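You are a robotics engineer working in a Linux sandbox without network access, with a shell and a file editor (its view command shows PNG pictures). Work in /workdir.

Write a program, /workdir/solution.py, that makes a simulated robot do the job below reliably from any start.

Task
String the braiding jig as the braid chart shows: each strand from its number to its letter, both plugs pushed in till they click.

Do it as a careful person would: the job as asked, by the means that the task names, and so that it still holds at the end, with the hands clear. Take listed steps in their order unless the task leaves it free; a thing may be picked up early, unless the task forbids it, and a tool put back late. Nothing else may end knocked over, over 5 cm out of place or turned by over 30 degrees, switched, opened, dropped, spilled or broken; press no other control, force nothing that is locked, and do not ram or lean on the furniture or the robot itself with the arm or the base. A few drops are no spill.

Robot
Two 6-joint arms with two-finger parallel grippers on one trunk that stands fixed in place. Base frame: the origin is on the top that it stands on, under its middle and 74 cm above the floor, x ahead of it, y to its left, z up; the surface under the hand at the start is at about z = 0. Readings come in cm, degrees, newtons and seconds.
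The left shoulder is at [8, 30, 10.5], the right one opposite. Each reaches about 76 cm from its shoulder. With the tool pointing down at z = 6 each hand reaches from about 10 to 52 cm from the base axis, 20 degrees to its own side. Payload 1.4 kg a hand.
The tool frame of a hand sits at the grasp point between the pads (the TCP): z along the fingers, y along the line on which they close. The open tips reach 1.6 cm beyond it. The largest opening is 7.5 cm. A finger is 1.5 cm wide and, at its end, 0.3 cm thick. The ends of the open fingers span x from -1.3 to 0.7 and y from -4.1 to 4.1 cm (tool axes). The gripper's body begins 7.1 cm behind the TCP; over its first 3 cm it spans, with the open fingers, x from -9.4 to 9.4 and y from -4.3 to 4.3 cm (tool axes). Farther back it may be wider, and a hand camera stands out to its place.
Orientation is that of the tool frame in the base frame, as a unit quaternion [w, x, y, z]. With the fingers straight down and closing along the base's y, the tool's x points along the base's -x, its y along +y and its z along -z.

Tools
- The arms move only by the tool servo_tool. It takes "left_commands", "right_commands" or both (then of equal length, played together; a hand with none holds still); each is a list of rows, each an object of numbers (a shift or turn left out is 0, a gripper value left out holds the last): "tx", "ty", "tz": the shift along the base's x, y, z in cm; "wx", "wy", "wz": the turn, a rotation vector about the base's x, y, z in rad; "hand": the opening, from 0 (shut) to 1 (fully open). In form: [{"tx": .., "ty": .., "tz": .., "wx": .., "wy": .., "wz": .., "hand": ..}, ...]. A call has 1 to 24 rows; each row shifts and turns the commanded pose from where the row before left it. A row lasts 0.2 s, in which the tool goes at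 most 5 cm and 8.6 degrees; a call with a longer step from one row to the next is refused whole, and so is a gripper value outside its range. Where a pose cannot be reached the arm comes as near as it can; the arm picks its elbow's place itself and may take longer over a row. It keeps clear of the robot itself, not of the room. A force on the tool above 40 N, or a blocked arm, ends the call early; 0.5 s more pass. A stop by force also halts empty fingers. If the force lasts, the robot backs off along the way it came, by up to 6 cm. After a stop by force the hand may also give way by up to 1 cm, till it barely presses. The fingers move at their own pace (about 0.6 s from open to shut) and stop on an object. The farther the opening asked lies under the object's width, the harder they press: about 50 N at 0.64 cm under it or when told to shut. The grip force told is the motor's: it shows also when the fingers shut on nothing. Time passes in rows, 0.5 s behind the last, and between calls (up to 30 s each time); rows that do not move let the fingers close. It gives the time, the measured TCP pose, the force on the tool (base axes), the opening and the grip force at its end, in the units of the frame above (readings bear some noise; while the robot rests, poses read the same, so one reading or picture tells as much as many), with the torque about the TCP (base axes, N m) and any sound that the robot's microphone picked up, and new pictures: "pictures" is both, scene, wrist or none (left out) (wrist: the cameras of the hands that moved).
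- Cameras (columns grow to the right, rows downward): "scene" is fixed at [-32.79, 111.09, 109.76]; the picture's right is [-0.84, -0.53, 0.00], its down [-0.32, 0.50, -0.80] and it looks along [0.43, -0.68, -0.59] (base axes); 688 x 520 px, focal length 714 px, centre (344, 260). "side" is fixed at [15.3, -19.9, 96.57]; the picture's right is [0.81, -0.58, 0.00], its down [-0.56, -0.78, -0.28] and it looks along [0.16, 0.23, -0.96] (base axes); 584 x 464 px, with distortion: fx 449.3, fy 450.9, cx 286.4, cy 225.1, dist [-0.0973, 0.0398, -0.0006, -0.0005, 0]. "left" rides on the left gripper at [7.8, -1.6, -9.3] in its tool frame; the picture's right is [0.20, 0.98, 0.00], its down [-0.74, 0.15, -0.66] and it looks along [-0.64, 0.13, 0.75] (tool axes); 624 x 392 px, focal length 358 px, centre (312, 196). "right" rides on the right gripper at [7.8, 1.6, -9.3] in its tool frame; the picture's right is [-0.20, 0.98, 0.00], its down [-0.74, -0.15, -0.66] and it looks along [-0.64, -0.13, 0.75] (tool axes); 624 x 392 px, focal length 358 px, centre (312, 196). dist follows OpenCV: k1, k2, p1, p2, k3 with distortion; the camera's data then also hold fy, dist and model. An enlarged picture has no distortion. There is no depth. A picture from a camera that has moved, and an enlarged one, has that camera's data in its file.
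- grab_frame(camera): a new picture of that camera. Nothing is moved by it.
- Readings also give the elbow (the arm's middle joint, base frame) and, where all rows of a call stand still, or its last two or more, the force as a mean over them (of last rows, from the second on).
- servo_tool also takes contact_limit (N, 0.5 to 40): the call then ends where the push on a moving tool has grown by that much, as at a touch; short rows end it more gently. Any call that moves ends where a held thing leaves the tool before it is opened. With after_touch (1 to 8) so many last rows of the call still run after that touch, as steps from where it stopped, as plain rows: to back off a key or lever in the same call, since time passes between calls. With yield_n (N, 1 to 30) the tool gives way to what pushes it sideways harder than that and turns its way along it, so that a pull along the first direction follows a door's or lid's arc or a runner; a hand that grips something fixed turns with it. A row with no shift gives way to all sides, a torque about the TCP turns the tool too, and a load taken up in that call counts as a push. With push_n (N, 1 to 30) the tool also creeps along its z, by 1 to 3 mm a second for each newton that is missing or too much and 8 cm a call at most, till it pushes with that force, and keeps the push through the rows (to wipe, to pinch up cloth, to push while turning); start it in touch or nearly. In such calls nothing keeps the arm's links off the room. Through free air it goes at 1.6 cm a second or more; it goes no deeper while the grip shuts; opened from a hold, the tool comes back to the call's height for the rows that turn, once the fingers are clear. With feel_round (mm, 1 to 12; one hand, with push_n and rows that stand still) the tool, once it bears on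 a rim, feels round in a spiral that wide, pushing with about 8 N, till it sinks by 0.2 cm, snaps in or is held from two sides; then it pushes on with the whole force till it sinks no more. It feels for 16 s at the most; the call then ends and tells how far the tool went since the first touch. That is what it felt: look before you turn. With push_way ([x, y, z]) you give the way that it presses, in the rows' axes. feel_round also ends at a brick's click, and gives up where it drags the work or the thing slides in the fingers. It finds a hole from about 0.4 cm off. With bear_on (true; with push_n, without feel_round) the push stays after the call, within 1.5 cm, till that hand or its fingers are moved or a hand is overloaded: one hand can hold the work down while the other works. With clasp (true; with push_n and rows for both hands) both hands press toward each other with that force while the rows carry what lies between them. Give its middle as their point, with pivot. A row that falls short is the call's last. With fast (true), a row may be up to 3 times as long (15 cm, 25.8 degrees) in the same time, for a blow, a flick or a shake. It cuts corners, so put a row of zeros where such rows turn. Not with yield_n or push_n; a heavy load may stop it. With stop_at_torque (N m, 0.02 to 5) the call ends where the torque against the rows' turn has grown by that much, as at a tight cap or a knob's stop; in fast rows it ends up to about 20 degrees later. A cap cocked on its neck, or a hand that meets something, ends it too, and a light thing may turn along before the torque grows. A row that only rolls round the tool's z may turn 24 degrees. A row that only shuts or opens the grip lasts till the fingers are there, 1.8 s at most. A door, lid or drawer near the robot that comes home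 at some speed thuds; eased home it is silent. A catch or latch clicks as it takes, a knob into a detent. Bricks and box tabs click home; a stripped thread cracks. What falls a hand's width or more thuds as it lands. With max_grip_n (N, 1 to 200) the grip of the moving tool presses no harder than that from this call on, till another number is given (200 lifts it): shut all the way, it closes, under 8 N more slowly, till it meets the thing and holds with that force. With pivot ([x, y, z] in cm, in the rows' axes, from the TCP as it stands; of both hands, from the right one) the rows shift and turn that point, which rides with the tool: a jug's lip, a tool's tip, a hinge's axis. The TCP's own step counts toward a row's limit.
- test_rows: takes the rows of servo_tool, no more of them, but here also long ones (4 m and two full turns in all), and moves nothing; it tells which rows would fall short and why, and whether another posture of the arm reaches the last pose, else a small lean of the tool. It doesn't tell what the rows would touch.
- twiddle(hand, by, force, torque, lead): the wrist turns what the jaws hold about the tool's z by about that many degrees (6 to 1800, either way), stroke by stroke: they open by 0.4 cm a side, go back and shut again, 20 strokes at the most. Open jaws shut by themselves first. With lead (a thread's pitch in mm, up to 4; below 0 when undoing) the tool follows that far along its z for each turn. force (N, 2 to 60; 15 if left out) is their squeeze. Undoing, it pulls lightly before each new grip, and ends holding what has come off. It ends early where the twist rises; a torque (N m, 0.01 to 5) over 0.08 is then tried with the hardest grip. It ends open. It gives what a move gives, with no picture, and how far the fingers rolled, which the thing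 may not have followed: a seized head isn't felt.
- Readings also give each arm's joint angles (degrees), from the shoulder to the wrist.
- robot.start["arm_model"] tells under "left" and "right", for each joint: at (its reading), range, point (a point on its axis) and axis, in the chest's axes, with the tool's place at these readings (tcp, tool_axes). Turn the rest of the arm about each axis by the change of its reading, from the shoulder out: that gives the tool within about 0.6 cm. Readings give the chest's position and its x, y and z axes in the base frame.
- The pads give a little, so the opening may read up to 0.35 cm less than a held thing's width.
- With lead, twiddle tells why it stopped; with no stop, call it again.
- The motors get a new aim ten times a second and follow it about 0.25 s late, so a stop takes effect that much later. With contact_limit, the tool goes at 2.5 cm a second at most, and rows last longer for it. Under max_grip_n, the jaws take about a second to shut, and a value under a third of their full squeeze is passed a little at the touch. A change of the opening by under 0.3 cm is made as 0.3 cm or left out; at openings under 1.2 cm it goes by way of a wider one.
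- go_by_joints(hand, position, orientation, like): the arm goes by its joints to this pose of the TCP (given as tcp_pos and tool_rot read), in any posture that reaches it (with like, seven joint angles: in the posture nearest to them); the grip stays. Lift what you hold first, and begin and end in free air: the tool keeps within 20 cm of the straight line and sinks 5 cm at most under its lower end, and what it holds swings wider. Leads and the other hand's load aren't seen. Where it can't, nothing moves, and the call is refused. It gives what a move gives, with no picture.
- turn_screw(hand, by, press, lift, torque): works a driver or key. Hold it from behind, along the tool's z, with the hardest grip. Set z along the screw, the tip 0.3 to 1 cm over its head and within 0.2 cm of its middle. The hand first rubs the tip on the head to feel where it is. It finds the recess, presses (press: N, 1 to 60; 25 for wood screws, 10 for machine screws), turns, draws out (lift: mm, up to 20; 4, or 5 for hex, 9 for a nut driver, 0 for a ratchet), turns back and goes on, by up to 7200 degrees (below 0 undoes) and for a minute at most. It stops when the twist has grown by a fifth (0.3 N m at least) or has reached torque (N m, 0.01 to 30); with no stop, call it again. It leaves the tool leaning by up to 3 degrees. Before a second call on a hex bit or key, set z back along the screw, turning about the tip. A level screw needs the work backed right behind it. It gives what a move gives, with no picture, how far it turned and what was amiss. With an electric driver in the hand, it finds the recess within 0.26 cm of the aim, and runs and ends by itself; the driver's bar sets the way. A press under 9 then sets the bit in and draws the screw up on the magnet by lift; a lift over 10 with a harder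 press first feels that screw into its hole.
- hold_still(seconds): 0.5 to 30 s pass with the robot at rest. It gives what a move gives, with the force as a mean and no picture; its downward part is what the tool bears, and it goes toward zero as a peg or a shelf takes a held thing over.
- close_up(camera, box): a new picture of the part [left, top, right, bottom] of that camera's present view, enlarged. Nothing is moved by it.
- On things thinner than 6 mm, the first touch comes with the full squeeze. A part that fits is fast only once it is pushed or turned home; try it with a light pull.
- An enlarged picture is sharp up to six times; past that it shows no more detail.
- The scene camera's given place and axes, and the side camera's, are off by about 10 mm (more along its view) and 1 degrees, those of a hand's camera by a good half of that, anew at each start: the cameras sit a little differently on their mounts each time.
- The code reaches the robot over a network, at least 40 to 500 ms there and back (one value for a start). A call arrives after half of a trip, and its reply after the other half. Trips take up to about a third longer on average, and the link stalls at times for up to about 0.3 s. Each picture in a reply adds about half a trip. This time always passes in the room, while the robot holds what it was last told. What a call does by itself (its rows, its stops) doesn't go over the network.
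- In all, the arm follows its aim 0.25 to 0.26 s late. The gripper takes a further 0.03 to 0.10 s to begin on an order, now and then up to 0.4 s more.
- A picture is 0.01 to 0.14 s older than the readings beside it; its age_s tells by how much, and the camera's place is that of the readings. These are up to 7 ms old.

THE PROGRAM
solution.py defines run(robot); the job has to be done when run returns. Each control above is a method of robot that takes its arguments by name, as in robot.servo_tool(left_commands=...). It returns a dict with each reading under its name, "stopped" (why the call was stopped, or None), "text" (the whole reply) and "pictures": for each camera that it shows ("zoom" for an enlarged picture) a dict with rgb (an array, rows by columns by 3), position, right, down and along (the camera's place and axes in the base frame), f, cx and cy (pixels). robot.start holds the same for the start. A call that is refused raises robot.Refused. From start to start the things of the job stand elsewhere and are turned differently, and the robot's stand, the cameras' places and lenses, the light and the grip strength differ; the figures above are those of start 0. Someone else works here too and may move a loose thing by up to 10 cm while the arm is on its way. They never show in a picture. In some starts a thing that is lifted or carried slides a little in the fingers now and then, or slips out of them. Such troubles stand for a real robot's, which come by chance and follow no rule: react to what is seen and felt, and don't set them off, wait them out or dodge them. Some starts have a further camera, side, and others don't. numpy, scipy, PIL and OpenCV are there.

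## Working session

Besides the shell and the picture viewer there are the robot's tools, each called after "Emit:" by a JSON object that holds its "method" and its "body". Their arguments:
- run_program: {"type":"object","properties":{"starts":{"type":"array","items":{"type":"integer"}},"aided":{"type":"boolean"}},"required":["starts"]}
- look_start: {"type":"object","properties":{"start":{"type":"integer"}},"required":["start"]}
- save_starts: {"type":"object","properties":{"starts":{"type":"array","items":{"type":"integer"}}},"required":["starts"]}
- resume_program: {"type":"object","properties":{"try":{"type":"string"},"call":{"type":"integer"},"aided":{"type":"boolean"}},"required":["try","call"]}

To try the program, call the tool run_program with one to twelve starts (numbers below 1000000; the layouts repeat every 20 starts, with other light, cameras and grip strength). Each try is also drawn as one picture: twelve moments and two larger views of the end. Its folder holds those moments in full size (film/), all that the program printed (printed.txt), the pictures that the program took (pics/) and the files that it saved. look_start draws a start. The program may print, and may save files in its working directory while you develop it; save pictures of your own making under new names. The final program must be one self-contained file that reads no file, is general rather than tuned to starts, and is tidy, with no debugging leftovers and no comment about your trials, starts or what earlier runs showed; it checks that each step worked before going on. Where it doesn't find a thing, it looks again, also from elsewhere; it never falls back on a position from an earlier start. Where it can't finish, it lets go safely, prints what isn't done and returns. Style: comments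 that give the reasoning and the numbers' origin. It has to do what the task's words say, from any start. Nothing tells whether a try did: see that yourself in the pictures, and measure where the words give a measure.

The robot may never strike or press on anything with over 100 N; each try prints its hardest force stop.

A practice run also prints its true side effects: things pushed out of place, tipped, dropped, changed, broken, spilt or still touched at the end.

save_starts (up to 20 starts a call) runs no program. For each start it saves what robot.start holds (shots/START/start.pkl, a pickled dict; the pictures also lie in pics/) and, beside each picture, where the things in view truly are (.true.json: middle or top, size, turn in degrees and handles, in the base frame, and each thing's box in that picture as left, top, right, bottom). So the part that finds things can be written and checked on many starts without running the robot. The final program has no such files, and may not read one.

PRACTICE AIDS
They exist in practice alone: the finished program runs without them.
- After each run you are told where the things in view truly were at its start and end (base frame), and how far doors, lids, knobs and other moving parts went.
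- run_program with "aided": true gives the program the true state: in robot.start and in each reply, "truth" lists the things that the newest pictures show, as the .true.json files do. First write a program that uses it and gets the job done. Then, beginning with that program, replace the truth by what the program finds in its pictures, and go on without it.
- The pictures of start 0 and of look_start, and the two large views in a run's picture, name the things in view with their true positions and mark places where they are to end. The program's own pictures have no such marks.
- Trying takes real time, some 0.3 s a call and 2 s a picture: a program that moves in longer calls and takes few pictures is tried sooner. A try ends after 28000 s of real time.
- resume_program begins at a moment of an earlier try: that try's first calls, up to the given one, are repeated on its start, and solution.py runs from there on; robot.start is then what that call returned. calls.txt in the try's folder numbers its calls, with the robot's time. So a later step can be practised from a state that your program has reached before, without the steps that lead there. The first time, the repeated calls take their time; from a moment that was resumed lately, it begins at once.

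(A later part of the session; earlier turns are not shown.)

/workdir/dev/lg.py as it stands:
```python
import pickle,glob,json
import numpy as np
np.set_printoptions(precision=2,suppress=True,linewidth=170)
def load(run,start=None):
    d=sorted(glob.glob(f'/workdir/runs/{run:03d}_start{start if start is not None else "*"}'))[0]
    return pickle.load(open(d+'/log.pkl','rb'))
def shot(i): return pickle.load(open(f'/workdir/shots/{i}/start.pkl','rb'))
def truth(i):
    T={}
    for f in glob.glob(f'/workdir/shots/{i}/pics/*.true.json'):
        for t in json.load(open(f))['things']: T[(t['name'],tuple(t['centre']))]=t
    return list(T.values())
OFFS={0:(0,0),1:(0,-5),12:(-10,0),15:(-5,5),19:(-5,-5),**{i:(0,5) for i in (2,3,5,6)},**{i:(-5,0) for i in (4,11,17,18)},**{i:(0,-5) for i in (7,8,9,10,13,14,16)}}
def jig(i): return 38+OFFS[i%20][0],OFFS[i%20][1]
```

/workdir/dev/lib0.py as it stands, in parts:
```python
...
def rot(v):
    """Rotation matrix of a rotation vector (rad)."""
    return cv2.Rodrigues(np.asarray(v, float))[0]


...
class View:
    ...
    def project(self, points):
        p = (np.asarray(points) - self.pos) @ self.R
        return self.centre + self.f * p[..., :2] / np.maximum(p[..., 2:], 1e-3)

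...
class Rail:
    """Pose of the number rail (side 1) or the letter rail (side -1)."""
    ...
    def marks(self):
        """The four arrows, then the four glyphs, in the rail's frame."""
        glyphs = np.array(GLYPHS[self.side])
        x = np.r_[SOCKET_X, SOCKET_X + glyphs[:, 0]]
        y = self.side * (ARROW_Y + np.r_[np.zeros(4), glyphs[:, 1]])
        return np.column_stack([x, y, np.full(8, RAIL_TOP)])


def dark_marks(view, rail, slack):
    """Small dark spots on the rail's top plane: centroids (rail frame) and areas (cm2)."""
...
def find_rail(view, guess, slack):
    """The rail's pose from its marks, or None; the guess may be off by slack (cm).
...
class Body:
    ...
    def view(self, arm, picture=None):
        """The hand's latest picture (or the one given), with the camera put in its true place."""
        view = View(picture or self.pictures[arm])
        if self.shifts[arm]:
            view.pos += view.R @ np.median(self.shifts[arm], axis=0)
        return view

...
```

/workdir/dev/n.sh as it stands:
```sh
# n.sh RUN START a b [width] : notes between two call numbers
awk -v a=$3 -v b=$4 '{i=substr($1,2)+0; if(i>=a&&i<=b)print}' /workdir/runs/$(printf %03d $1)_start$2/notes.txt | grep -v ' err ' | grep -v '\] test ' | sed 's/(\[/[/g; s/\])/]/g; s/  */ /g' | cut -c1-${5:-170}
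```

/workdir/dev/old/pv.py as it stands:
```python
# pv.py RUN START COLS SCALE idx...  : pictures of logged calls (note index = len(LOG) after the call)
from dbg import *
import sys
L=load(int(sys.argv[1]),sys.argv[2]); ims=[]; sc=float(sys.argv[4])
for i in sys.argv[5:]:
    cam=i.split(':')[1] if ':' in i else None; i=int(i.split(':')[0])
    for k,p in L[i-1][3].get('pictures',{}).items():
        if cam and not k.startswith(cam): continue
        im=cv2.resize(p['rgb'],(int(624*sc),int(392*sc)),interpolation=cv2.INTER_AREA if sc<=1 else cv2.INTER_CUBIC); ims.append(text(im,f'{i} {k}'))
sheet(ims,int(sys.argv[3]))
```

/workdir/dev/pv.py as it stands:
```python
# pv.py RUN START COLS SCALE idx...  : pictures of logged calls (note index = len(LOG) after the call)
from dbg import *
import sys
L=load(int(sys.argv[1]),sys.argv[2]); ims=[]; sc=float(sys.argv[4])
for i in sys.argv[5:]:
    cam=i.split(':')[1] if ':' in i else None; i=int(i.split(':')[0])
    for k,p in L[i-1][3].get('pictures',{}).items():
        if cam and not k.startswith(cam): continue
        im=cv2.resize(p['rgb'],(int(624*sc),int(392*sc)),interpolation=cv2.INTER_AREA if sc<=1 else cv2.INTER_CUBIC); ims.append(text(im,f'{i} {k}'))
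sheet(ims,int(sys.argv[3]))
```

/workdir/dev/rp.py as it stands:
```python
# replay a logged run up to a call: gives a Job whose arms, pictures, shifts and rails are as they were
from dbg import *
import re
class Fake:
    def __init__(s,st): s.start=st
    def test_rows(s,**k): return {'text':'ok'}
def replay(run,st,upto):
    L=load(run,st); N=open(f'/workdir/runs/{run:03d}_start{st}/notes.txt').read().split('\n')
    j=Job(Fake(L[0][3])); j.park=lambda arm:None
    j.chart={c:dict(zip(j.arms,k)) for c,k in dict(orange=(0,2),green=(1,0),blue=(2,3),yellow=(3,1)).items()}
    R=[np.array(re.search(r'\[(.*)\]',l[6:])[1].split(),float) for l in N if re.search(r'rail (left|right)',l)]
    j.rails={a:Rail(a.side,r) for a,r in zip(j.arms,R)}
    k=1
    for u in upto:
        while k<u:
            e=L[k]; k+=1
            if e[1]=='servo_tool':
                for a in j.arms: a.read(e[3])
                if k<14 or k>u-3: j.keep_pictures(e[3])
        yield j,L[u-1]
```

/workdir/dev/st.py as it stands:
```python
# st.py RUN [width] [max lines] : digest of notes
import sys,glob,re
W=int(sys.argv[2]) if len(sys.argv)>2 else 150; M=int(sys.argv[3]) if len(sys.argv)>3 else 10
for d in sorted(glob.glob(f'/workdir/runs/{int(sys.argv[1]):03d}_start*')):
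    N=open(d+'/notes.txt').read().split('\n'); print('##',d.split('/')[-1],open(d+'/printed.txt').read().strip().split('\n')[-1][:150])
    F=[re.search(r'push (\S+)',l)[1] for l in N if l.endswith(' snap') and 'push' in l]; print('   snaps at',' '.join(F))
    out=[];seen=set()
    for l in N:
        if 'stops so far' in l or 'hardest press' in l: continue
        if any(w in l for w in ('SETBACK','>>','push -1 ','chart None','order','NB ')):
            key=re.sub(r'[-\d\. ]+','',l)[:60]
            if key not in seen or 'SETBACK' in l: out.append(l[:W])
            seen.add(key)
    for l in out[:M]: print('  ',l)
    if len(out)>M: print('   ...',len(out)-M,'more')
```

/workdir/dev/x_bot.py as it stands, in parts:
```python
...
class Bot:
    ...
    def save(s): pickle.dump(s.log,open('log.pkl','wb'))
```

Emit:
{"method": "run_program", "body": {"starts": [31,33,35,36,37,39,32,34], "aided": false}}

```text
start 31: the program ran to its end; ended at 1816 s after 925 calls; force stops 0; side effects: none; picture: runs/022_start31/film.png
truly, at the start (base frame, cm): orange strand middle [23.5, 19.0, 0.4]; orange cord plug middle [11.0, 17.3, 0.7], turned -85.0 degrees; orange cord plug middle [36.0, 19.6, 0.7], turned -85.0 degrees; green strand middle [20.3, -13.1, 0.4]; green cord plug middle [8.0, -10.3, 0.7], turned -100.0 degrees; green cord plug middle [32.8, -14.7, 0.7], turned -100.0 degrees; blue strand middle [31.9, 27.5, 0.4]; blue cord plug middle [19.4, 27.1, 0.7], turned -91.0 degrees; blue cord plug middle [44.5, 26.7, 0.7], turned -91.0 degrees; yellow strand middle [30.8, -19.5, 0.4]; yellow cord plug middle [18.3, -21.4, 0.7], turned -79.0 degrees; yellow cord plug middle [43.0, -16.6, 0.7], turned -79.0 degrees; round bead middle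 [32.5, 43.5, 0.9], turned -73.0 degrees; hex bead middle [25.5, 43.5, 0.8], turned -5.0 degrees; hex bead middle [39.5, 50.5, 0.8], turned -39.0 degrees; brass stopper middle [32.5, 50.5, 0.8], turned 90.0 degrees
truly, at the end (base frame, cm): orange strand middle [33.7, 0.9, 2.7]; orange cord plug middle [30.5, -9.4, 3.3], turned 1.0 degrees; orange cord plug middle [38.5, 10.3, 3.3], turned 0.0 degrees; green strand middle [38.2, -31.1, 0.7]; green cord plug middle [25.9, -30.7, 0.7], turned -100.0 degrees; green cord plug middle [50.7, -29.9, 0.7], turned -96.0 degrees; blue strand middle [30.6, 0.1, 2.3]; blue cord plug middle [30.5, 10.4, 3.3], turned -179.0 degrees; blue cord plug middle [26.5, -9.4, 3.3], turned 179.0 degrees; yellow strand middle [32.0, 1.2, 2.5]; yellow cord plug middle [34.5, -9.4, 3.3], turned 0.0 degrees; yellow cord plug middle [26.5, 10.4, 3.3], turned 1.0 degrees; hex bead middle [25.5, 43.5, 0.8], turned -5.0 degrees; round bead middle [32.5, 43.5, 0.9], turned -73.0 degrees; round bead middle [25.5, 50.5, 0.9], turned 29.0 degrees; brass stopper middle [32.5, 50.5, 0.8], turned 90.0 degrees
Not plugged in: green at its number, green at its letter. Last trouble: the green plug did not click.
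seated 6 {'blue': 3, 'yellow': 2, 'orange': 2, 'green': 12}

start 33: the program ran to its end; ended at 529 s after 264 calls; force stops 0; side effects: none; picture: runs/022_start33/film.png
truly, at the start (base frame, cm): orange strand middle [32.3, 12.0, 0.4]; orange cord plug middle [20.5, 7.8, 0.7], turned -71.0 degrees; orange cord plug middle [44.6, 14.5, 0.7], turned -78.0 degrees; green strand middle [37.7, -33.0, 0.4]; green cord plug middle [25.3, -30.8, 0.7], turned -98.0 degrees; green cord plug middle [50.2, -34.1, 0.7], turned -98.0 degrees; blue strand middle [27.0, 13.8, 0.5]; blue cord plug middle [14.8, 17.2, 0.7], turned -109.0 degrees; blue cord plug middle [39.1, 10.3, 0.7], turned -101.0 degrees; yellow strand middle [37.6, -24.7, 0.4]; yellow cord plug middle [25.1, -23.4, 0.7], turned -94.0 degrees; yellow cord plug middle [50.2, -25.0, 0.7], turned -94.0 degrees; round bead middle [37.5, 38.5, 0.9], turned -73.0 degrees; hex bead middle [30.5, 38.5, 0.8], turned -5.0 degrees; brass stopper middle [37.5, 45.5, 0.8], turned 90.0 degrees; hex bead middle [44.5, 45.5, 0.8], turned -39.0 degrees
truly, at the end (base frame, cm): orange strand middle [40.8, -5.1, 2.4]; orange cord plug middle [43.5, 5.4, 3.3], turned 180.0 degrees; orange cord plug middle [35.5, -14.3, 3.2], turned 179.0 degrees; green strand middle [43.6, -4.0, 2.5]; green cord plug middle [43.5, -14.4, 3.3], turned 0.0 degrees; green cord plug middle [39.5, 5.3, 3.2], turned 1.0 degrees; blue strand middle [35.5, -5.0, 2.3]; blue cord plug middle [35.5, 5.3, 3.3], turned -178.0 degrees; blue cord plug middle [31.5, -14.4, 3.3], turned 179.0 degrees; yellow strand middle [36.9, -3.8, 2.4]; yellow cord plug middle [39.5, -14.3, 3.3], turned 0.0 degrees; yellow cord plug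 middle [31.5, 5.3, 3.2], turned 0.0 degrees; hex bead middle [30.5, 38.5, 0.8], turned -5.0 degrees; round bead middle [37.5, 38.5, 0.9], turned -73.0 degrees; round bead middle [30.5, 45.5, 0.9], turned 29.0 degrees; brass stopper middle [37.5, 45.5, 0.8], turned 90.0 degrees
All eight plugs have clicked into the sockets that the chart shows.
seated 8 {'blue': 3, 'yellow': 2, 'orange': 2, 'green': 2}

start 35: the program ran to its end; ended at 573 s after 314 calls; force stops 0; side effects: none; picture: runs/022_start35/film.png
truly, at the start (base frame, cm): orange strand middle [23.8, 21.0, 0.6]; orange cord plug middle [12.4, 15.5, 0.7], turned 118.0 degrees; orange cord plug middle [34.4, 27.7, 0.7], turned 120.0 degrees; green strand middle [29.4, -22.3, 0.4]; green cord plug middle [17.2, -19.5, 0.7], turned -100.0 degrees; green cord plug middle [41.9, -24.0, 0.7], turned -100.0 degrees; blue strand middle [31.0, 25.9, 0.4]; blue cord plug middle [18.9, 29.4, 0.7], turned -108.0 degrees; blue cord plug middle [42.7, 21.4, 0.7], turned -109.0 degrees; yellow strand middle [33.2, -13.6, 0.4]; yellow cord plug middle [21.1, -9.9, 0.7], turned -104.0 degrees; yellow cord plug middle [45.5, -16.1, 0.7], turned -104.0 degrees; round bead middle [32.5, 48.5, 0.9], turned -73.0 degrees; hex bead middle [25.5, 48.5, 0.8], turned -5.0 degrees; hex bead middle [39.5, 55.5, 0.8], turned -39.0 degrees; brass stopper middle [32.5, 55.5, 0.8], turned 90.0 degrees
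truly, at the end (base frame, cm): orange strand middle [33.3, 6.1, 2.5]; orange cord plug middle [38.5, 15.4, 3.3], turned -1.0 degrees; orange cord plug middle [30.5, -4.3, 3.2], turned 0.0 degrees; green strand middle [38.5, 5.9, 2.5]; green cord plug middle [38.5, -4.4, 3.3], turned 0.0 degrees; green cord plug middle [34.5, 15.4, 3.3], turned -1.0 degrees; blue strand middle [30.4, 5.0, 4.2]; blue cord plug middle [30.6, 15.4, 3.2], turned 176.0 degrees; blue cord plug middle [26.5, -4.4, 3.3], turned -179.0 degrees; yellow strand middle [32.1, 6.3, 3.4]; yellow cord plug middle [34.5, -4.4, 3.3], turned 0.0 degrees; yellow cord plug middle [26.5, 15.3, 3.2], turned -2.0 degrees; hex bead middle [25.5, 48.5, 0.8], turned -5.0 degrees; round bead middle [32.5, 48.5, 0.9], turned -73.0 degrees; round bead middle [25.5, 55.5, 0.9], turned 29.0 degrees; brass stopper middle [32.5, 55.5, 0.8], turned 90.0 degrees
All eight plugs have clicked into the sockets that the chart shows.
seated 8 {'orange': 2, 'blue': 3, 'yellow': 2, 'green': 2}

start 36: the program ran to its end; ended at 490 s after 269 calls; force stops 0; side effects: none; picture: runs/022_start36/film.png
truly, at the start (base frame, cm): orange strand middle [24.0, 15.4, 0.4]; orange cord plug middle [11.4, 14.7, 0.7], turned -89.0 degrees; orange cord plug middle [36.5, 15.0, 0.7], turned -89.0 degrees; green strand middle [26.8, -17.2, 0.4]; green cord plug middle [15.9, -11.0, 0.6], turned -117.0 degrees; green cord plug middle [38.4, -22.1, 0.6], turned -115.0 degrees; blue strand middle [37.0, 21.7, 0.4]; blue cord plug middle [24.5, 23.0, 0.7], turned -98.0 degrees; blue cord plug middle [49.4, 19.3, 0.7], turned -98.0 degrees; yellow strand middle [26.1, -24.9, 0.4]; yellow cord plug middle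 [13.9, -21.7, 0.7], turned -102.0 degrees; yellow cord plug middle [38.5, -26.9, 0.7], turned -102.0 degrees; round bead middle [37.5, 38.5, 0.9], turned -73.0 degrees; hex bead middle [30.5, 38.5, 0.8], turned -5.0 degrees; brass stopper middle [37.5, 45.5, 0.8], turned 90.0 degrees; hex bead middle [44.5, 45.5, 0.8], turned -39.0 degrees
truly, at the end (base frame, cm): orange strand middle [40.8, -5.2, 2.4]; orange cord plug middle [43.5, 5.3, 3.3], turned -180.0 degrees; orange cord plug middle [35.5, -14.4, 3.3], turned 180.0 degrees; green strand middle [43.6, -4.0, 2.5]; green cord plug middle [43.5, -14.4, 3.3], turned 0.0 degrees; green cord plug middle [39.5, 5.4, 3.3], turned 1.0 degrees; blue strand middle [35.6, -5.0, 2.3]; blue cord plug middle [35.5, 5.4, 3.3], turned -179.0 degrees; blue cord plug middle [31.5, -14.4, 3.3], turned 179.0 degrees; yellow strand middle [36.8, -3.8, 2.4]; yellow cord plug middle [39.5, -14.3, 3.3], turned 0.0 degrees; yellow cord plug middle [31.5, 5.4, 3.3], turned 0.0 degrees; braid chart middle [64.1, -5.2, 13.3], turned -89.0 degrees
All eight plugs have clicked into the sockets that the chart shows.
seated 8 {'blue': 2, 'yellow': 2, 'orange': 2, 'green': 2}

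start 37: the program ran to its end; ended at 510 s after 265 calls; force stops 0; side effects: none; picture: runs/022_start37/film.png
truly, at the start (base frame, cm): orange strand middle [29.7, 19.6, 0.5]; orange cord plug middle [17.1, 18.7, 0.6], turned -88.0 degrees; orange cord plug middle [42.3, 19.4, 0.7], turned -89.0 degrees; green strand middle [33.1, -29.5, 0.4]; green cord plug middle [20.6, -27.6, 0.7], turned -96.0 degrees; green cord plug middle [45.6, -30.3, 0.7], turned -96.0 degrees; blue strand middle [33.8, 20.5, 0.4]; blue cord plug middle [22.6, 26.2, 0.7], turned -119.0 degrees; blue cord plug middle [44.5, 13.8, 0.7], turned -119.0 degrees; yellow strand middle [35.6, -21.4, 0.4]; yellow cord plug middle [23.1, -21.2, 0.7], turned -88.0 degrees; yellow cord plug middle [48.2, -20.5, 0.7], turned -88.0 degrees; round bead middle [32.5, 43.5, 0.9], turned -73.0 degrees; hex bead middle [25.5, 43.5, 0.8], turned -5.0 degrees; hex bead middle [39.5, 50.5, 0.8], turned -39.0 degrees; brass stopper middle [32.5, 50.5, 0.8], turned 90.0 degrees
truly, at the end (base frame, cm): orange strand middle [35.7, -0.2, 2.3]; orange cord plug middle [38.5, 10.4, 3.3], turned 180.0 degrees; orange cord plug middle [30.5, -9.4, 3.3], turned 179.0 degrees; green strand middle [38.5, 1.0, 2.6]; green cord plug middle [38.5, -9.4, 3.3], turned -1.0 degrees; green cord plug middle [34.5, 10.3, 3.2], turned 1.0 degrees; blue strand middle [30.7, 0.1, 2.3]; blue cord plug middle [30.5, 10.4, 3.3], turned 180.0 degrees; blue cord plug middle [26.5, -9.4, 3.2], turned 180.0 degrees; yellow strand middle [31.9, 1.2, 2.6]; yellow cord plug middle [34.5, -9.4, 3.3], turned -1.0 degrees; yellow cord plug middle [26.5, 10.4, 3.3], turned 0.0 degrees; hex bead middle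 [25.5, 43.5, 0.8], turned -5.0 degrees; round bead middle [25.5, 50.5, 0.9], turned 29.0 degrees; brass stopper middle [32.5, 50.5, 0.8], turned 90.0 degrees; hex bead middle [39.5, 50.5, 0.8], turned -39.0 degrees
All eight plugs have clicked into the sockets that the chart shows.
seated 8 {'orange': 2, 'blue': 2, 'yellow': 2, 'green': 2}

start 39: the program ran to its end; ended at 574 s after 345 calls; force stops 0; side effects: none; picture: runs/022_start39/film.png
truly, at the start (base frame, cm): orange strand middle [33.1, 12.1, 0.4]; orange cord plug middle [20.5, 11.7, 0.7], turned -91.0 degrees; orange cord plug middle [45.7, 11.3, 0.7], turned -91.0 degrees; green strand middle [34.9, -29.5, 0.4]; green cord plug middle [22.6, -26.9, 0.7], turned -99.0 degrees; green cord plug middle [47.4, -31.0, 0.7], turned -99.0 degrees; blue strand middle [29.4, 21.8, 0.4]; blue cord plug middle [18.0, 16.4, 0.7], turned -67.0 degrees; blue cord plug middle [41.1, 26.3, 0.7], turned -67.0 degrees; yellow strand middle [22.0, -22.9, 0.4]; yellow cord plug middle [10.8, -17.2, 0.7], turned -114.0 degrees; yellow cord plug middle [33.7, -27.5, 0.7], turned -114.0 degrees; round bead middle [32.5, 38.5, 0.9], turned -73.0 degrees; hex bead middle [39.5, 45.5, 0.8], turned -39.0 degrees; hex bead middle [25.5, 38.5, 0.8], turned -5.0 degrees; braid chart middle [59.4, -3.8, 13.3], turned -91.0 degrees
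truly, at the end (base frame, cm): orange strand middle [33.5, -3.9, 2.7]; orange cord plug middle [30.5, -14.4, 3.3], turned 1.0 degrees; orange cord plug middle [38.5, 5.4, 3.3], turned 0.0 degrees; green strand middle [38.6, -4.0, 2.4]; green cord plug middle [38.5, -14.4, 3.3], turned 0.0 degrees; green cord plug middle [34.5, 5.4, 3.3], turned 0.0 degrees; blue strand middle [30.5, -5.0, 2.3]; blue cord plug middle [30.5, 5.4, 3.3], turned -179.0 degrees; blue cord plug middle [26.5, -14.4, 3.3], turned 180.0 degrees; yellow strand middle [31.8, -3.8, 2.5]; yellow cord plug middle [34.5, -14.3, 3.3], turned 0.0 degrees; yellow cord plug middle [26.5, 5.4, 3.3], turned 0.0 degrees; hex bead middle [25.5, 38.5, 0.8], turned -5.0 degrees; round bead middle [32.5, 38.5, 0.9], turned -73.0 degrees; braid chart middle [59.4, -3.8, 13.3], turned -91.0 degrees; bead leaflet middle [59.9, 57.6, 13.3], turned -89.0 degrees
All eight plugs have clicked into the sockets that the chart shows.
seated 8 {'blue': 2, 'yellow': 3, 'orange': 3, 'green': 2}

start 32: the program ran to its end; ended at 959 s after 1817 calls; force stops 0; side effects: none; picture: runs/022_start32/film.png
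truly, at the start (base frame, cm): orange strand middle [28.2, 18.1, 0.4]; orange cord plug middle [15.7, 19.7, 0.7], turned -102.0 degrees; orange cord plug middle [40.8, 16.4, 0.7], turned -93.0 degrees; green strand middle [25.8, -27.1, 0.4]; green cord plug middle [14.2, -22.3, 0.7], turned -109.0 degrees; green cord plug middle [37.9, -30.7, 0.7], turned -109.0 degrees; blue strand middle [18.0, 15.8, 0.4]; blue cord plug middle [5.5, 14.8, 0.6], turned -87.0 degrees; blue cord plug middle [30.6, 15.2, 0.6], turned -92.0 degrees; yellow strand middle [19.6, -16.9, 0.4]; yellow cord plug middle [7.0, -16.2, 0.7], turned -91.0 degrees; yellow cord plug middle [32.2, -16.5, 0.7], turned -91.0 degrees; round bead middle [27.5, 43.5, 0.9], turned -73.0 degrees; hex bead middle [34.5, 50.5, 0.8], turned -39.0 degrees; hex bead middle [20.5, 43.5, 0.8], turned -5.0 degrees; brass stopper middle [27.5, 50.5, 0.8], turned 90.0 degrees
truly, at the end (base frame, cm): orange strand middle [30.9, -0.2, 2.3]; orange cord plug middle [33.5, 10.4, 3.3], turned 179.0 degrees; orange cord plug middle [25.5, -9.4, 3.3], turned -180.0 degrees; green strand middle [33.6, 1.0, 2.6]; green cord plug middle [33.5, -9.4, 3.3], turned 0.0 degrees; green cord plug middle [29.5, 10.4, 3.3], turned 1.0 degrees; blue strand middle [22.0, 1.1, 2.3]; blue cord plug middle [21.5, -9.3, 3.3], turned 1.0 degrees; blue cord plug middle [25.5, 10.4, 3.3], turned 1.0 degrees; yellow strand middle [27.0, 1.2, 2.7]; yellow cord plug middle [29.5, -9.3, 3.3], turned 0.0 degrees; yellow cord plug middle [21.5, 10.4, 3.3], turned -1.0 degrees; round bead middle [27.5, 43.5, 0.9], turned -73.0 degrees; hex bead middle [20.5, 43.5, 0.8], turned -5.0 degrees; brass stopper middle [27.5, 50.5, 0.8], turned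 90.0 degrees; round bead middle [20.5, 50.5, 0.9], turned 29.0 degrees
All eight plugs have clicked into the sockets that the chart shows.
seated 8 {'blue': 2, 'yellow': 9, 'orange': 2, 'green': 3}

start 34: the program ran to its end; ended at 691 s after 364 calls; force stops 0; side effects: none; picture: runs/022_start34/film.png
truly, at the start (base frame, cm): orange strand middle [28.9, 17.7, 0.4]; orange cord plug middle [16.5, 20.1, 0.7], turned -104.0 degrees; orange cord plug middle [41.0, 14.3, 0.7], turned -103.0 degrees; green strand middle [23.5, -28.1, 0.4]; green cord plug middle [12.8, -21.5, 0.7], turned -119.0 degrees; green cord plug middle [34.8, -33.8, 0.7], turned -119.0 degrees; blue strand middle [36.8, 18.4, 0.5]; blue cord plug middle [24.2, 17.8, 0.7], turned -89.0 degrees; blue cord plug middle [49.4, 18.0, 0.6], turned -89.0 degrees; yellow strand middle [35.3, -22.6, 0.4]; yellow cord plug middle [23.6, -17.9, 0.7], turned -110.0 degrees; yellow cord plug middle [47.3, -26.4, 0.7], turned -110.0 degrees; round bead middle [37.5, 38.5, 0.9], turned -73.0 degrees; hex bead middle [30.5, 38.5, 0.8], turned -5.0 degrees; brass stopper middle [37.5, 45.5, 0.8], turned 90.0 degrees; hex bead middle [44.5, 45.5, 0.8], turned -39.0 degrees
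truly, at the end (base frame, cm): orange strand middle [40.8, -5.1, 2.5]; orange cord plug middle [43.5, 5.4, 3.3], turned -180.0 degrees; orange cord plug middle [35.5, -14.4, 3.3], turned 180.0 degrees; green strand middle [43.6, -4.0, 2.5]; green cord plug middle [43.5, -14.4, 3.3], turned 0.0 degrees; green cord plug middle [39.5, 5.3, 3.2], turned 1.0 degrees; blue strand middle [35.6, -5.0, 2.3]; blue cord plug middle [35.5, 5.3, 3.3], turned -180.0 degrees; blue cord plug middle [31.5, -14.4, 3.3], turned 180.0 degrees; yellow strand middle [37.0, -3.8, 2.5]; yellow cord plug middle [39.5, -14.4, 3.3], turned 0.0 degrees; yellow cord plug middle [31.5, 5.4, 3.3], turned 0.0 degrees; hex bead middle [30.5, 38.5, 0.8], turned -5.0 degrees; round bead middle [37.5, 38.5, 0.9], turned -73.0 degrees; round bead middle [30.5, 45.5, 0.9], turned 29.0 degrees; brass stopper middle [37.5, 45.5, 0.8], turned 90.0 degrees
All eight plugs have clicked into the sockets that the chart shows.
seated 8 {'blue': 3, 'yellow': 2, 'orange': 2, 'green': 3}
```

```bash
cd /workdir/dev; python st.py 22 150 12
```

```text
## 022_start31 seated 6 {'blue': 3, 'yellow': 2, 'orange': 2, 'green': 12}
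   snaps at 16 19 16 19 16 16
   [14] order ['blue', 'yellow', 'orange', 'green']
   [57] NB lay blue [18.21 30.19  0.65] 0
   [291]   push -1 [0.43 1.95 0.04] [-0.39 -0.89 -0.13] [-1.29, -1.9, -0.47] None
   [332] SETBACK the green plug did not click
   [335] NB lay green [ -8.75 -30.58   0.65] -180
   [414] SETBACK the green plug did not click
   [497] SETBACK the green plug did not click
   [580] SETBACK the green plug did not click
   [691] SETBACK the green plug did not click
   [828] SETBACK the green plug did not click
## 022_start32 seated 8 {'blue': 2, 'yellow': 9, 'orange': 2, 'green': 3}
   snaps at 19 16 16 16 16 16 19 16
   [12] order ['blue', 'yellow', 'orange', 'green']
   [54]   push -1 [0.   0.78 0.14] [-3.34  0.29 -0.13] [0.28, -1.77, -0.48] None
   [327] SETBACK the yellow plug is never where it was seen
   [544] SETBACK the yellow plug is never where it was seen
   [762] SETBACK the yellow plug is never where it was seen
   [978] SETBACK the yellow plug is never where it was seen
   [1199] SETBACK the yellow plug is never where it was seen
   [1416] SETBACK the yellow plug is never where it was seen
   [1530] NB lay green [ 22.96 -29.25   0.65] 0
   [1746] NB lay yellow [ 19.28 -29.5    0.65] 0
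## 022_start33 seated 8 {'blue': 3, 'yellow': 2, 'orange': 2, 'green': 2}
   snaps at 16 16 16 16 16 19 16 16
   [13] order ['blue', 'yellow', 'orange', 'green']
   [59] NB lay blue [-14.69  -2.58   0.65] -134
## 022_start34 seated 8 {'blue': 3, 'yellow': 2, 'orange': 2, 'green': 3}
   snaps at 19 16 16 16 16 16 19 16
   [13] order ['blue', 'yellow', 'orange', 'green']
   [29] NB lay blue [13.26 35.52  0.65] 0
   [294] NB lay green [  8.96 -24.98   0.65] 0
## 022_start35 seated 8 {'orange': 2, 'blue': 3, 'yellow': 2, 'green': 2}
   snaps at 22 19 16 19 16 16 19 16
   [13] order ['orange', 'blue', 'yellow', 'green']
   [120] NB lay blue [-4.56 24.85  0.65] -180
## 022_start36 seated 8 {'blue': 2, 'yellow': 2, 'orange': 2, 'green': 2}
   snaps at 16 19 19 19 16 19 16 19
   [13] order ['blue', 'yellow', 'orange', 'green']
   [70]   push -1 [-0.09  1.97 -0.21] [-0.43  0.33 -0.47] [0.0, -0.74, -0.26] None
## 022_start37 seated 8 {'orange': 2, 'blue': 2, 'yellow': 2, 'green': 2}
   snaps at 16 19 16 16 16 19 16 16
   [12] order ['orange', 'blue', 'yellow', 'green']
## 022_start39 seated 8 {'blue': 2, 'yellow': 3, 'orange': 3, 'green': 2}
   snaps at 16 19 16 16 19 16 16 19
   [13] order ['blue', 'yellow', 'orange', 'green']
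   [123] NB lay yellow [ 18.01 -31.57   0.65] -8
   [213] NB lay orange [18.54 34.76  0.65] 0
   [218]    >> ['the left forearm leant on something, up to 8 N']
```

```bash
cd /workdir/dev; sh n.sh 22 31 262 333 140
```

```text
[262] look [([ 2.74, -3.22, -0.11], -1)]
[265] == green 15 right True 0 -10 0 [-26.12 -11.85 0.67] 171 5.3 
[267] hover 3.2 1.0 [1.23 0.31 3.91] [ 1. 0.03 -0.04] [ 7.45 -11.69 0.72]
[269] hover 1.8 1.0 [ 1.63 -0.05 2.69] [ 1. -0.01 -0. ] [ 7.33 -11.6 0.82]
[270] touch True [1.51 0.02 1.48] [ 1. -0.01 -0. ] [-0.04 0.04 1.48] [ 0.2 -1.3 1.5]
[271] touch True [1.53 0.02 1.48] [ 1. -0.02 0. ] [-0.02 0.04 1.48] [0.2 0.2 0.4]
[272] width 1.19
[273] held 0.98 [1.7 0.01 1.15] [1. 0. 0.01] 1.7 1.14
[279] rail (4, [ 32.7 , -11.53, 2.94], [-0.93, 3.83, -0.17])
[282] held 0.98 [ 1.8 -0.07 1.18] [ 1. -0. 0.01] 1.8 1.17
[283] rail (2, [ 32.12, -10.46, 2.73], [-0.93, 3.84, -0.2 ])
[284] gap 0.1 [-0.29 -0.28 0.06]
[285] push 6 [-0.1 -1.03 0.12] [-0.79 -0.23 0.39] [-0.02, 7.46, 0.54] None
[286] push 12 [ 0. -1.23 0.17] [-0.76 -0.41 0.15] [0.13, 12.91, 0.13] None
[287] push 16 [ 0.05 -1.35 0.21] [-0.24 -0.08 -0.03] [-0.56, 15.89, -0.47] None
[288] push 19 [ 0.12 -1.45 0.24] [-0.22 -0.08 -0.19] [0.2, 19.31, -0.32] None
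[289] push 22 [ 0.17 -1.56 0.24] [-0.05 -0.26 -0.25] [0.04, 22.67, -0.68] None
[291] push -1 [0.43 1.95 0.04] [-0.39 -0.89 -0.13] [-1.29, -1.9, -0.47] None
[295] held 0.98 [ 1.81 -0.05 1.16] [ 1. -0. 0.01] 1.81 1.15
[296] rail None
[297] gap 0.1 [0.1 0.21 0.1 ]
[298] push 6 [-0.23 -1.52 -0.04] [-1.4 0.16 -0.51] [0.53, 7.25, 0.21] None
[299] push 12 [-0.15 -1.71 0.01] [-0.78 -0.5 -0.26] [1.19, 12.98, -0.81] None
[300] push 16 [-0.08 -1.86 0.04] [-0.44 -0.73 0.19] [1.36, 16.49, -0.54] None
[301] push 19 [-0.05 -1.95 0.06] [-0.01 -0.17 0.08] [-0.33, 18.77, -0.35] None
[302] push 22 [ 0.01 -2.05 0.09] [-0. -0.16 0. ] [0.74, 21.77, -1.22] None
[304] push -1 [ 0.07 1.68 -0.06] [-1.01 -0.89 -0.38] [-0.77, -1.72, -0.25] None
[308] held 0.98 [ 1.81 -0.06 1.17] [ 1. -0. 0.01] 1.81 1.16
[309] rail None
[310] gap 0.1 [0.03 0.03 0.29]
[311] push 6 [-0.2 -1.35 -0. ] [-1.15 0.34 0.09] [0.34, 7.71, 0.15] None
[312] push 12 [-0.12 -1.58 0.02] [-0.42 -0.57 0.03] [0.45, 13.41, -0.19] None
[313] push 16 [-0.05 -1.69 0.04] [ 0.02 -0.32 -0.16] [-1.23, 15.17, -1.72] None
[314] push 19 [ 0.01 -1.79 0.08] [-0.04 -0.41 -0.33] [-0.64, 19.38, -0.44] None
[315] push 22 [ 0.07 -1.87 0.14] [-0.13 -0.31 -0.26] [-0.99, 20.74, -2.27] None
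[317] push -1 [0.14 1.6 0.06] [-0.87 -0.41 -0.2 ] [-1.0, -1.55, -0.27] None
[321] held 1.0 [ 1.82 -0.07 1.18] [ 1. -0. 0.01] 1.82 1.17
[322] rail None
[323] gap 0.1 [ 0.12 0.19 -0.19]
[324] push 6 [-0.15 -1.51 -0.01] [-1.91 0.16 -0.42] [0.74, 7.73, 0.49] None
[325] push 12 [-0.06 -1.73 0.03] [ 0.24 -0.56 0.04] [0.81, 13.32, -0.69] None
[326] push 16 [-0. -1.81 0.07] [ 0.34 -0.48 -0.11] [-0.13, 14.61, -2.39] None
[327] push 19 [ 0.04 -1.93 0.11] [-0.08 -0.4 -0.01] [-0.13, 17.44, -2.76] None
[328] push 22 [ 0.09 -2.02 0.15] [ 0. 0.34 -0. ] [-0.12, 20.91, -1.85] None
[330] push -1 [0.21 1.74 0.25] [-0.59 -0.65 -0.49] [-1.63, -1.83, -0.28] None
[332] SETBACK the green plug did not click
```

```bash
cd /workdir/dev; python pv.py 22 31 2 1 279 283 296 361 ; grep -n 'rail ' /workdir/runs/022_start31/notes.txt | sed 's/  */ /g' | cut -d: -f2 | head -40 | cut -c1-80
```

```text
[10] rail left [33.19 11.28 3.52]
[13] rail right [ 32.41 -11.69 2.71]
[87] rail (7, ([33.4 , 11.31, 3.57]), ([ 1.62, -0.26, -2.68]))
[91] rail (5, ([33.43, 11.15, 3.64]), ([ 1.46, -0.3 , -2.74]))
[115] rail (7, ([ 32.63, -11.55, 2.6 ]), ([-1.3 , 3.79, 0.18]))
[119] rail (3, ([ 33.09, -11.65, 2.62]), ([-1.31, 3.84, -0.15]))
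[145] rail (6, ([ 32.71, -11.56, 2.81]), ([-1.03, 3.8 , -0.18]))
[149] rail (3, ([ 32.97, -11.5 , 2.97]), ([-1.03, 3.86, -0.13]))
[173] rail (8, ([33.44, 11.23, 3.57]), ([ 1.49, -0.57, -2.71]))
[177] rail (5, ([33.47, 10.89, 3.67]), ([ 1.34, -0.69, -2.65]))
[217] rail (6, ([ 32.72, -11.63, 2.74]), ([-1.11, 3.9 , -0.17]))
[221] rail (4, ([ 33.03, -11.6 , 2.79]), ([-1.12, 3.88, -0.2 ]))
[246] rail (6, ([33.41, 11.56, 3.53]), ([ 1.76, -0.39, -2.68]))
[250] rail (3, ([33.4 , 11.57, 3.62]), ([ 1.91, -0.13, -2.77]))
[279] rail (4, ([ 32.7 , -11.53, 2.94]), ([-0.93, 3.83, -0.17]))
[283] rail (2, ([ 32.12, -10.46, 2.73]), ([-0.93, 3.84, -0.2 ]))
[296] rail None
[309] rail None
[322] rail None
[361] rail None
[365] rail None
[378] rail None
[391] rail None
[404] rail None
[444] rail None
[448] rail None
[461] rail None
[474] rail None
[487] rail None
[527] rail None
[531] rail None
[544] rail None
[557] rail None
[570] rail None
[638] rail None
[642] rail None
[655] rail None
[668] rail None
[681] rail None
[775] rail None
```

View /workdir/tmp/m.png

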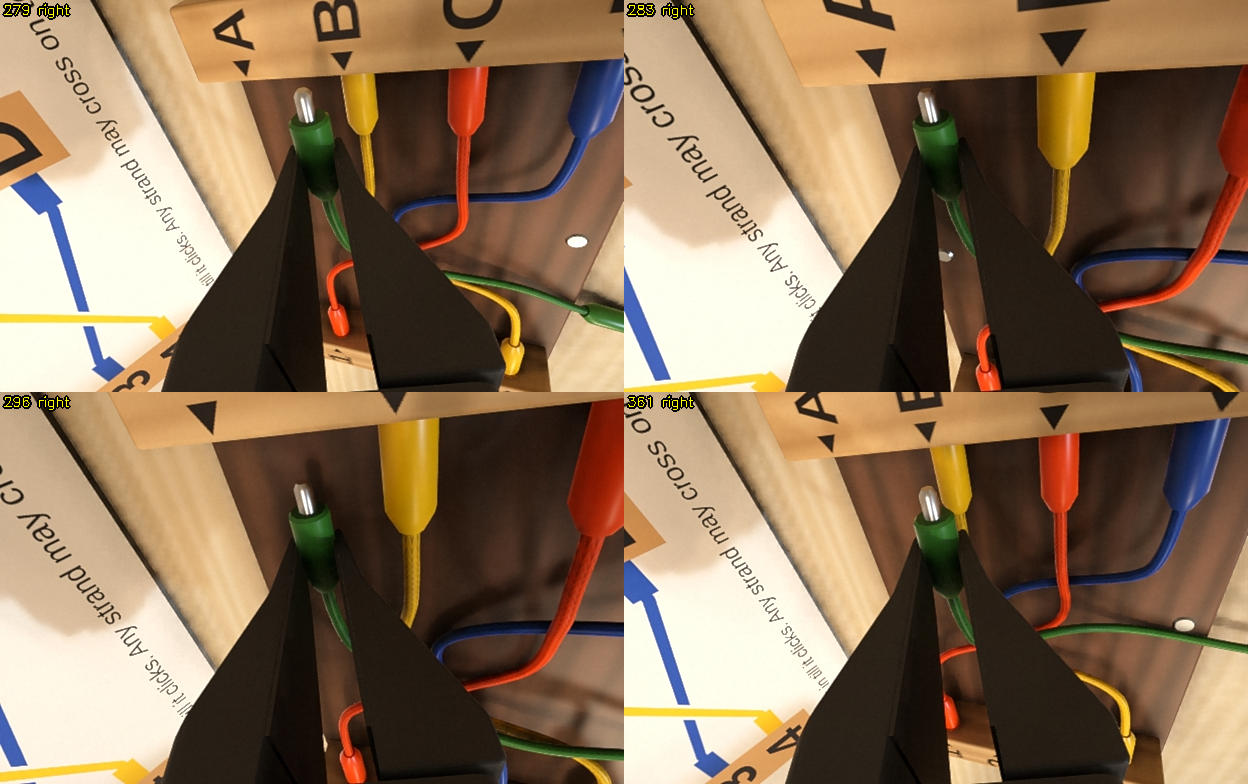

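```bash
cd /workdir/dev; cat > t_rail2.py <<'EOF'
from rp import *
for j,e in replay(22,31,[283]):
    arm=j.arms[1]; view=j.view(arm)
    g=Rail(-1,[32.7,-11.53,2.94],rot(np.radians([-0.93,3.83,-0.17])))
    c,a=dark_marks(view,g,0.8); print(np.column_stack([c,a,view.project(c@g.R.T+g.origin)])); print(g.marks())
    print(view.project(g.marks()@g.R.T+g.origin))
    r=find_rail(view,g,0.8); print(r.origin, view.pos, j.shifts[arm] and np.median(j.shifts[arm],0))
EOF
python t_rail2.py
```

```text
[[  1.43   0.27   1.51   0.18 483.89  80.38]
 [  2.3   -0.52   1.51   0.29 437.73  43.23]
 [  2.9    0.26   1.51   0.1  406.39  83.35]
 [  4.68   2.01   1.51   0.24 338.13 149.56]
 [  5.33   0.25   1.51   0.31 300.53  87.63]
 [  5.38   1.1    1.51   0.37 305.95 119.11]
 [  5.84   2.14   1.51   0.17 298.45 152.48]
 [  6.45  -0.51   1.51   0.28 249.16  58.78]
 [  6.72   0.21   1.51   0.06 248.93  88.05]]
[[ 6.   -0.72  1.51]
 [ 2.   -0.72  1.51]
 [-2.   -0.72  1.51]
 [-6.   -0.72  1.51]
 [ 5.96 -1.98  1.51]
 [ 2.02 -1.94  1.51]
 [-1.98 -1.89  1.51]
 [-5.97 -1.94  1.51]]
[[ 263.44   48.34]
 [ 455.14   30.93]
 [ 758.91    3.35]
 [1313.61  -47.02]
 [ 247.2   -14.62]
 [ 458.28  -47.25]
 [ 815.53 -101.55]
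 [1556.32 -229.  ]]
[ 32.11 -10.45   2.78] [ 35.07 -14.65  11.59] [-0.23  0.15  1.14]
```

```bash
cd /workdir/dev; sh n.sh 22 32 75 330 150 | head -40; echo; sh n.sh 22 32 1600 1760 150 | grep -v 'push\|hover\|held\|rail' | head -20; grep -c '] test' /workdir/runs/022_start32/notes.txt;  grep '] test' /workdir/runs/022_start32/notes.txt | sed 's/^\[[0-9]*\] //; s/[0-9.]\+/#/g' | sort | uniq -c | sort -rn | head -5
```

```text
[75] == blue 14 left True 0 0 0 [-17.69 13.39 0.6 ] 134 1.5 
[77] hover 3.2 0.99 [1.85 0.1 3.76] [ 1. -0. 0.04] [10.15 12.77 0.72]
[79] hover 1.8 0.99 [1.77 0.06 2.7 ] [ 1. 0.01 -0.03] [10.05 12.83 1.05]
[80] touch True [ 1.31 -0.11 1.03] [ 1. -0.01 0.01] [-0.24 -0.1 1.01] [0.2 1.5 0.7]
[81] width 1.16
[82] held 0.91 [1.4 0.18 1.09] [1. 0.01 0.01] 1.4 1.08
[85] rail (7, [26.96, 10.31, 3.28], [-4.06, 0.71, 2.21])
[88] held 0.97 [1.42 0.11 1.13] [1. 0. 0.] 1.42 1.13
[89] rail (4, [26.89, 10.74, 3.17], [-4.07, 1.22, 2.43])
[90] gap 0.1 [-0.04 -0.14 0.05]
[91] push 6 [-0. 0.83 0.02] [-0.6 -0.52 -0.31] [0.24, -7.69, 1.24] None
[92] push 12 [-0.1 1.08 -0.08] [ 0.2 -0.01 -0.3 ] [-0.75, -10.97, 0.53] None
[93] push 16 [-0.14 1.63 -0.07] [1.04 0.6 0.04] [0.36, -15.51, 0.31] snap
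[107] == yellow 39 left True 0 -18 0 [-23.93 -16.01 0.61] 174 3.6 
[109] look [([ 2.08, -1.31, 0.04], -352), ([29.41, -0.06, -0.05], -172)]
[137] == yellow 130 right False 15 0 0 [ 5.94 -18.15 0.6 ] -3 0.8 
[140] look [([-1.09, 0.95, 0.06], 1)]
[191] == yellow 156 right True -12 0 8.5 [-13.4 -17.29 0.65] 166 0.9 
[194] look [([ 0.51, -2.56, -0.21], 13), ([26.98, -3.52, -0.07], -169)]
[253] == yellow 234 right False 0 0 4 [ 0.86 -17.01 0.65] -1 0.1 
[255] look [([ 0.1 , -0.43, -0.1 ], -1)]
[295] == yellow 166 right False 15 0 10 [ -4.95 -17.97 0.65] 13 0.7 
[298] look [([-0.62, -2.65, -0.01], -16)]
[327] == yellow 146 right False 0 0 4 [ 0.19 -18.17 0.65] 0 1.0 
[327] SETBACK the yellow plug is never where it was seen

[1635] == yellow 162 right False 0 0 4 [ 0.87 -17.6 0.65] 0 0.5 
[1637] look [([ 0.05, -0.09, -0.08], -2)]
[1675] == yellow 164 right False 15 0 10 [ -4.98 -18.18 0.65] 13 0.9 
[1678] look [([-0.56, -2.79, -0.02], -15)]
[1705] == yellow 144 right False 0 0 4 [ 0.21 -18.49 0.65] 0 1.2 
[1707] look [([0.63, 0.58, 0.01], -3)]
[1738] == yellow 150 right False 0 0 4 [ 0.85 -17.67 0.65] 0 0.6 
[1738] cord ([ 27.02, -18.16, 0.65], [ 1., -0., 0.])
[1739] cord ([ 27. , -17.63, 0.65], [1. , 0.02, 0. ])
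[1741] touch True [-1.61 0.11 0.99] [-1. 0. -0.] [-0.06 0.1 0.99] [0.6 1.1 0.1]
[1742] touch True [-1.65 -0. 0.96] [-1. 0. -0.] [-0.1 -0. 0.97] [0.4 0. 0.4]
[1743] width 0.28
[1746] NB lay yellow [ 19.28 -29.5 0.65] 0
[1756] == yellow 11 right True 0 0 0 [ -3.72 -29.5 0.65] -180 11.6 
[1757] look [([-0.35, -0.61, 0.08], 3), ([23.26, -1.26, -0.01], 176)]
[1758] == yellow 11 right True 0 0 0 [ -4.06 -30.11 0.73] -177 11.5 
1446
    285 test right hand would fall short: row #, #, #, # (row #: the arm would meet the robot's body; short by # cm 
    261 test left hand would fall short: row #, #, #, # (row #: the arm would meet the robot's body; short by # cm a
    238 test right hand would fall short: row #, #, #, #, # (row #: the arm would meet the robot's body; short by #
    207 test right hand would fall short: row #, #, #, #, #, # (row #: the arm would meet the robot's body; short by
    122 test every row is in reach
```

```bash
cd /workdir/dev; awk '{i=substr($1,2)+0; if(i>=196&&i<=222)print}' /workdir/runs/022_start39/notes.txt | grep -v '\] test ' | sed 's/  */ /g' | cut -c1-150; python - <<'EOF'
import lg
L=lg.load(22,39)
for i in range(213,221):
    o=L[i-1][3]; print(i,L[i-1][1],o.get('clock'),o.get('left_tcp_pos'),o.get('left_joint angles'),o.get('left_elbow'),o.get('left_ft_force'))
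print(L[217][3]['text'][:200])
EOF
grep -l 'leant\|bumped\|rammed\|struck' /workdir/runs/0{19,2}*/notes.txt
```

```text
[196] l to [18.97 13.88 9.11] err [ 0.12 0.11 -0.06] [-0.25 0.26 -0.09]
[196] look [(([-0.46, -0.45, -0.03]), -3), (([27.17, 0.04, 0.1 ]), 178)]
[198] == orange 117 left False 0 -10 0 [-13.05 15.49 0.58] -179 2.2 
[199] l to [21. 13.99 12.5 ] err [-0.06 -0.11 -0.24] [ 0.33 0.45 -0.18]
[201] l to [22.48 9.21 9.57] err [-0.08 -0.11 -0.09] [-0.83 0.63 0.14]
[201] look [(([-0.43, 0.04, 0.07]), 359)]
[203] == orange 117 left False 0 -10 0 [-13.48 15.53 0.65] 180 2.4 
[204] l to [20.5 10.05 4.74] err [0.04 0.08 0.04] [-0.24 -0.08 -0.57]
[205] hover 3.2 1.0 [-1.88 -0.11 4.39] [-1. 0.02 0.01] [18.68 11.01 0.47]
[206] l to [20.2 10.54 3.19] err [-0.03 0.07 0.04] [-0.02 -0.16 0.2 ]
[207] hover 1.8 1.0 [-1.55 -0.04 2.73] [-1. 0. 0.01] [18.65 11.11 0.52]
[208] touch True [-1.5 -0.01 1.53] [-1. 0. 0.01] [ 0.05 -0.02 1.52] [ 0.3 0.6 -0.8]
[209] touch True [-1.56 0.03 1.48] [-1. 0.01 -0. ] [-0.01 0.01 1.48] [-0.2 0.6 0.1]
[210] width 1.18
[211] l to [20.09 10.19 5.48] err [-0.05 0.17 0.03] [ 0.23 0.02 -0.22]
[212] l to [21. 10.36 12.5 ] err [-0.04 -0.06 -0.61] [1.84 0.55 0.19]
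[213] NB lay orange [18.54 34.76 0.65] 0
[214] l to [20.96 10.3 29. ] err [0.32 0.15 0.77] [3.14 0.04 2.25]
[215] l to [29.98 30. 29. ] err [-0.36 -0.05 -0.17] [ 0.46 1.03 -0.7 ]
[216] l to [29.98 30. 20. ] err [ 0.04 -0.09 -0.25] [-0.16 0.71 0.56]
[217] l to [49.43 31.38 8.48] err [-0.15 -0.07 0.24] [ 0.09 -0.2 -0.35]
[218] >> ['the left forearm leant on something, up to 8 N']
[218] l to [49.43 30.51 3.56] err [ 1.03 -0.14 0.35] [ 0.47 -2.33 -0.37]
[221] l to [49.2 30.93 5.58] err [-0.07 -0.29 -0.49] [-0.35 0.75 0.14]
[222] l to [49.13 30.64 12.5 ] err [0.11 0.25 0.37] [-0.08 -0.27 0.01]
213 test_rows None None None None None
214 servo_tool 336.6 [21.28, 10.45, 29.77] [53.9, -12.6, 0.0, 76.6, 83.6, 93.4, 1.9] [3.8, 33.0, 36.3] [-1.0, -0.1, -2.9]
215 servo_tool 340.0 [29.62, 29.95, 28.83] [0.3, -17.6, 0.0, 83.3, 80.4, 90.1, -0.6] [0.01, 29.98, 35.71] [0.0, -0.2, -0.4]
216 servo_tool 342.0 [30.02, 29.91, 19.75] [0.1, -3.6, 0.0, 90.4, 83.9, 90.0, 0.7] [6.41, 30.0, 36.89] [-0.8, -0.9, 0.4]
217 servo_tool 346.4 [49.28, 31.31, 8.72] [-5.1, 45.6, 0.0, 49.4, 80.7, 79.8, -5.5] [26.81, 31.8, 29.01] [-1.7, -0.8, -2.1]
218 servo_tool 348.5 [50.46, 30.37, 3.91] [-3.7, 52.3, 0.0, 48.8, 77.2, 80.3, -4.1] [28.8, 31.48, 26.71] [-3.0, -0.7, 0.1]
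219 servo_tool 350.5 [49.03, 30.3, 2.0] [-3.8, 52.8, 0.0, 52.8, 76.6, 80.1, -4.0] [29.01, 31.47, 26.52] [-3.5, -0.1, -1.2]
220 servo_tool 351.5 [49.13, 30.31, 2.14] [-3.9, 52.8, 0.0, 52.5, 76.7, 79.9, -4.0] [29.0, 31.61, 26.5] [-1.3, -0.2, -0.1]
clock: 348.5
left_tcp_pos: [50.46, 30.37, 3.91]
left_tool_rot: [0.02, 0.005, 0.996, -0.083]
left_ft_force: [-3.0, -0.7, 0.1]
left_torque: [-0.02, -0.03, -0.02]
left_gripper_width: 1.18
left_grip_force
/workdir/runs/019_start8/notes.txt
/workdir/runs/022_start39/notes.txt
```

```bash
cd /workdir/dev; grep -B4 -A1 'leant' /workdir/runs/019_start8/notes.txt | cut -c1-150; sed -n 215,221p /workdir/runs/022_start39/calls.txt | cut -c1-120; cat > ../solution.py <<'EOF'
from PIL import Image
def run(robot):
    for cam,box in (('scene',[100,100,400,330]),):
        o=robot.close_up(camera=cam,box=box); Image.fromarray(o['pictures']['zoom']['rgb']).save('z.png')
    o=robot.grab_frame(camera='left'); Image.fromarray(o['pictures']['left']['rgb']).save('l.png')
    o=robot.grab_frame(camera='scene'); Image.fromarray(o['pictures']['scene']['rgb']).save('s.png')
EOF
```

```text
[144] test every row is in reach
[144] NB lay yellow [ 10.57 -40.72   0.65] -20
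[145]    r to [ 35.55 -24.91  28.99] err [-0.25  0.22  0.13] [ 0.06 -0.12  0.23]
[146]    r to [ 25.72 -37.18  29.  ] err [ 0.1  -0.2   0.19] [-0.88 -0.42 -0.05]
[147]    >> ['the right forearm leant on something, up to 15 N']
[147]    r to [ 46.34 -46.16   8.48] err [-2.28  1.26  4.73] [-2.53 -1.34 -0.14]
--
[148] test every row is in reach
[148] NB lay yellow [ 10.57 -40.72   0.65] -20
[149]    r to [ 33.93 -40.93  28.99] err [0.06 0.07 0.03] [ 0.1  -0.23 -0.08]
[150]    r to [ 25.72 -37.18  29.  ] err [ 0.38 -0.25  0.29] [-1.01 -0.91 -0.31]
[151]    >> ['the right forearm leant on something, up to 16 N']
[151]    r to [ 46.34 -46.16   8.48] err [-1.82  1.61  4.18] [-1.21 -1.41  0.88]
215 342.0 s servo_tool
216 346.4 s servo_tool
217 348.5 s servo_tool
218 350.5 s servo_tool
219 351.5 s servo_tool
220 353.1 s servo_tool
221 354.9 s servo_tool
```

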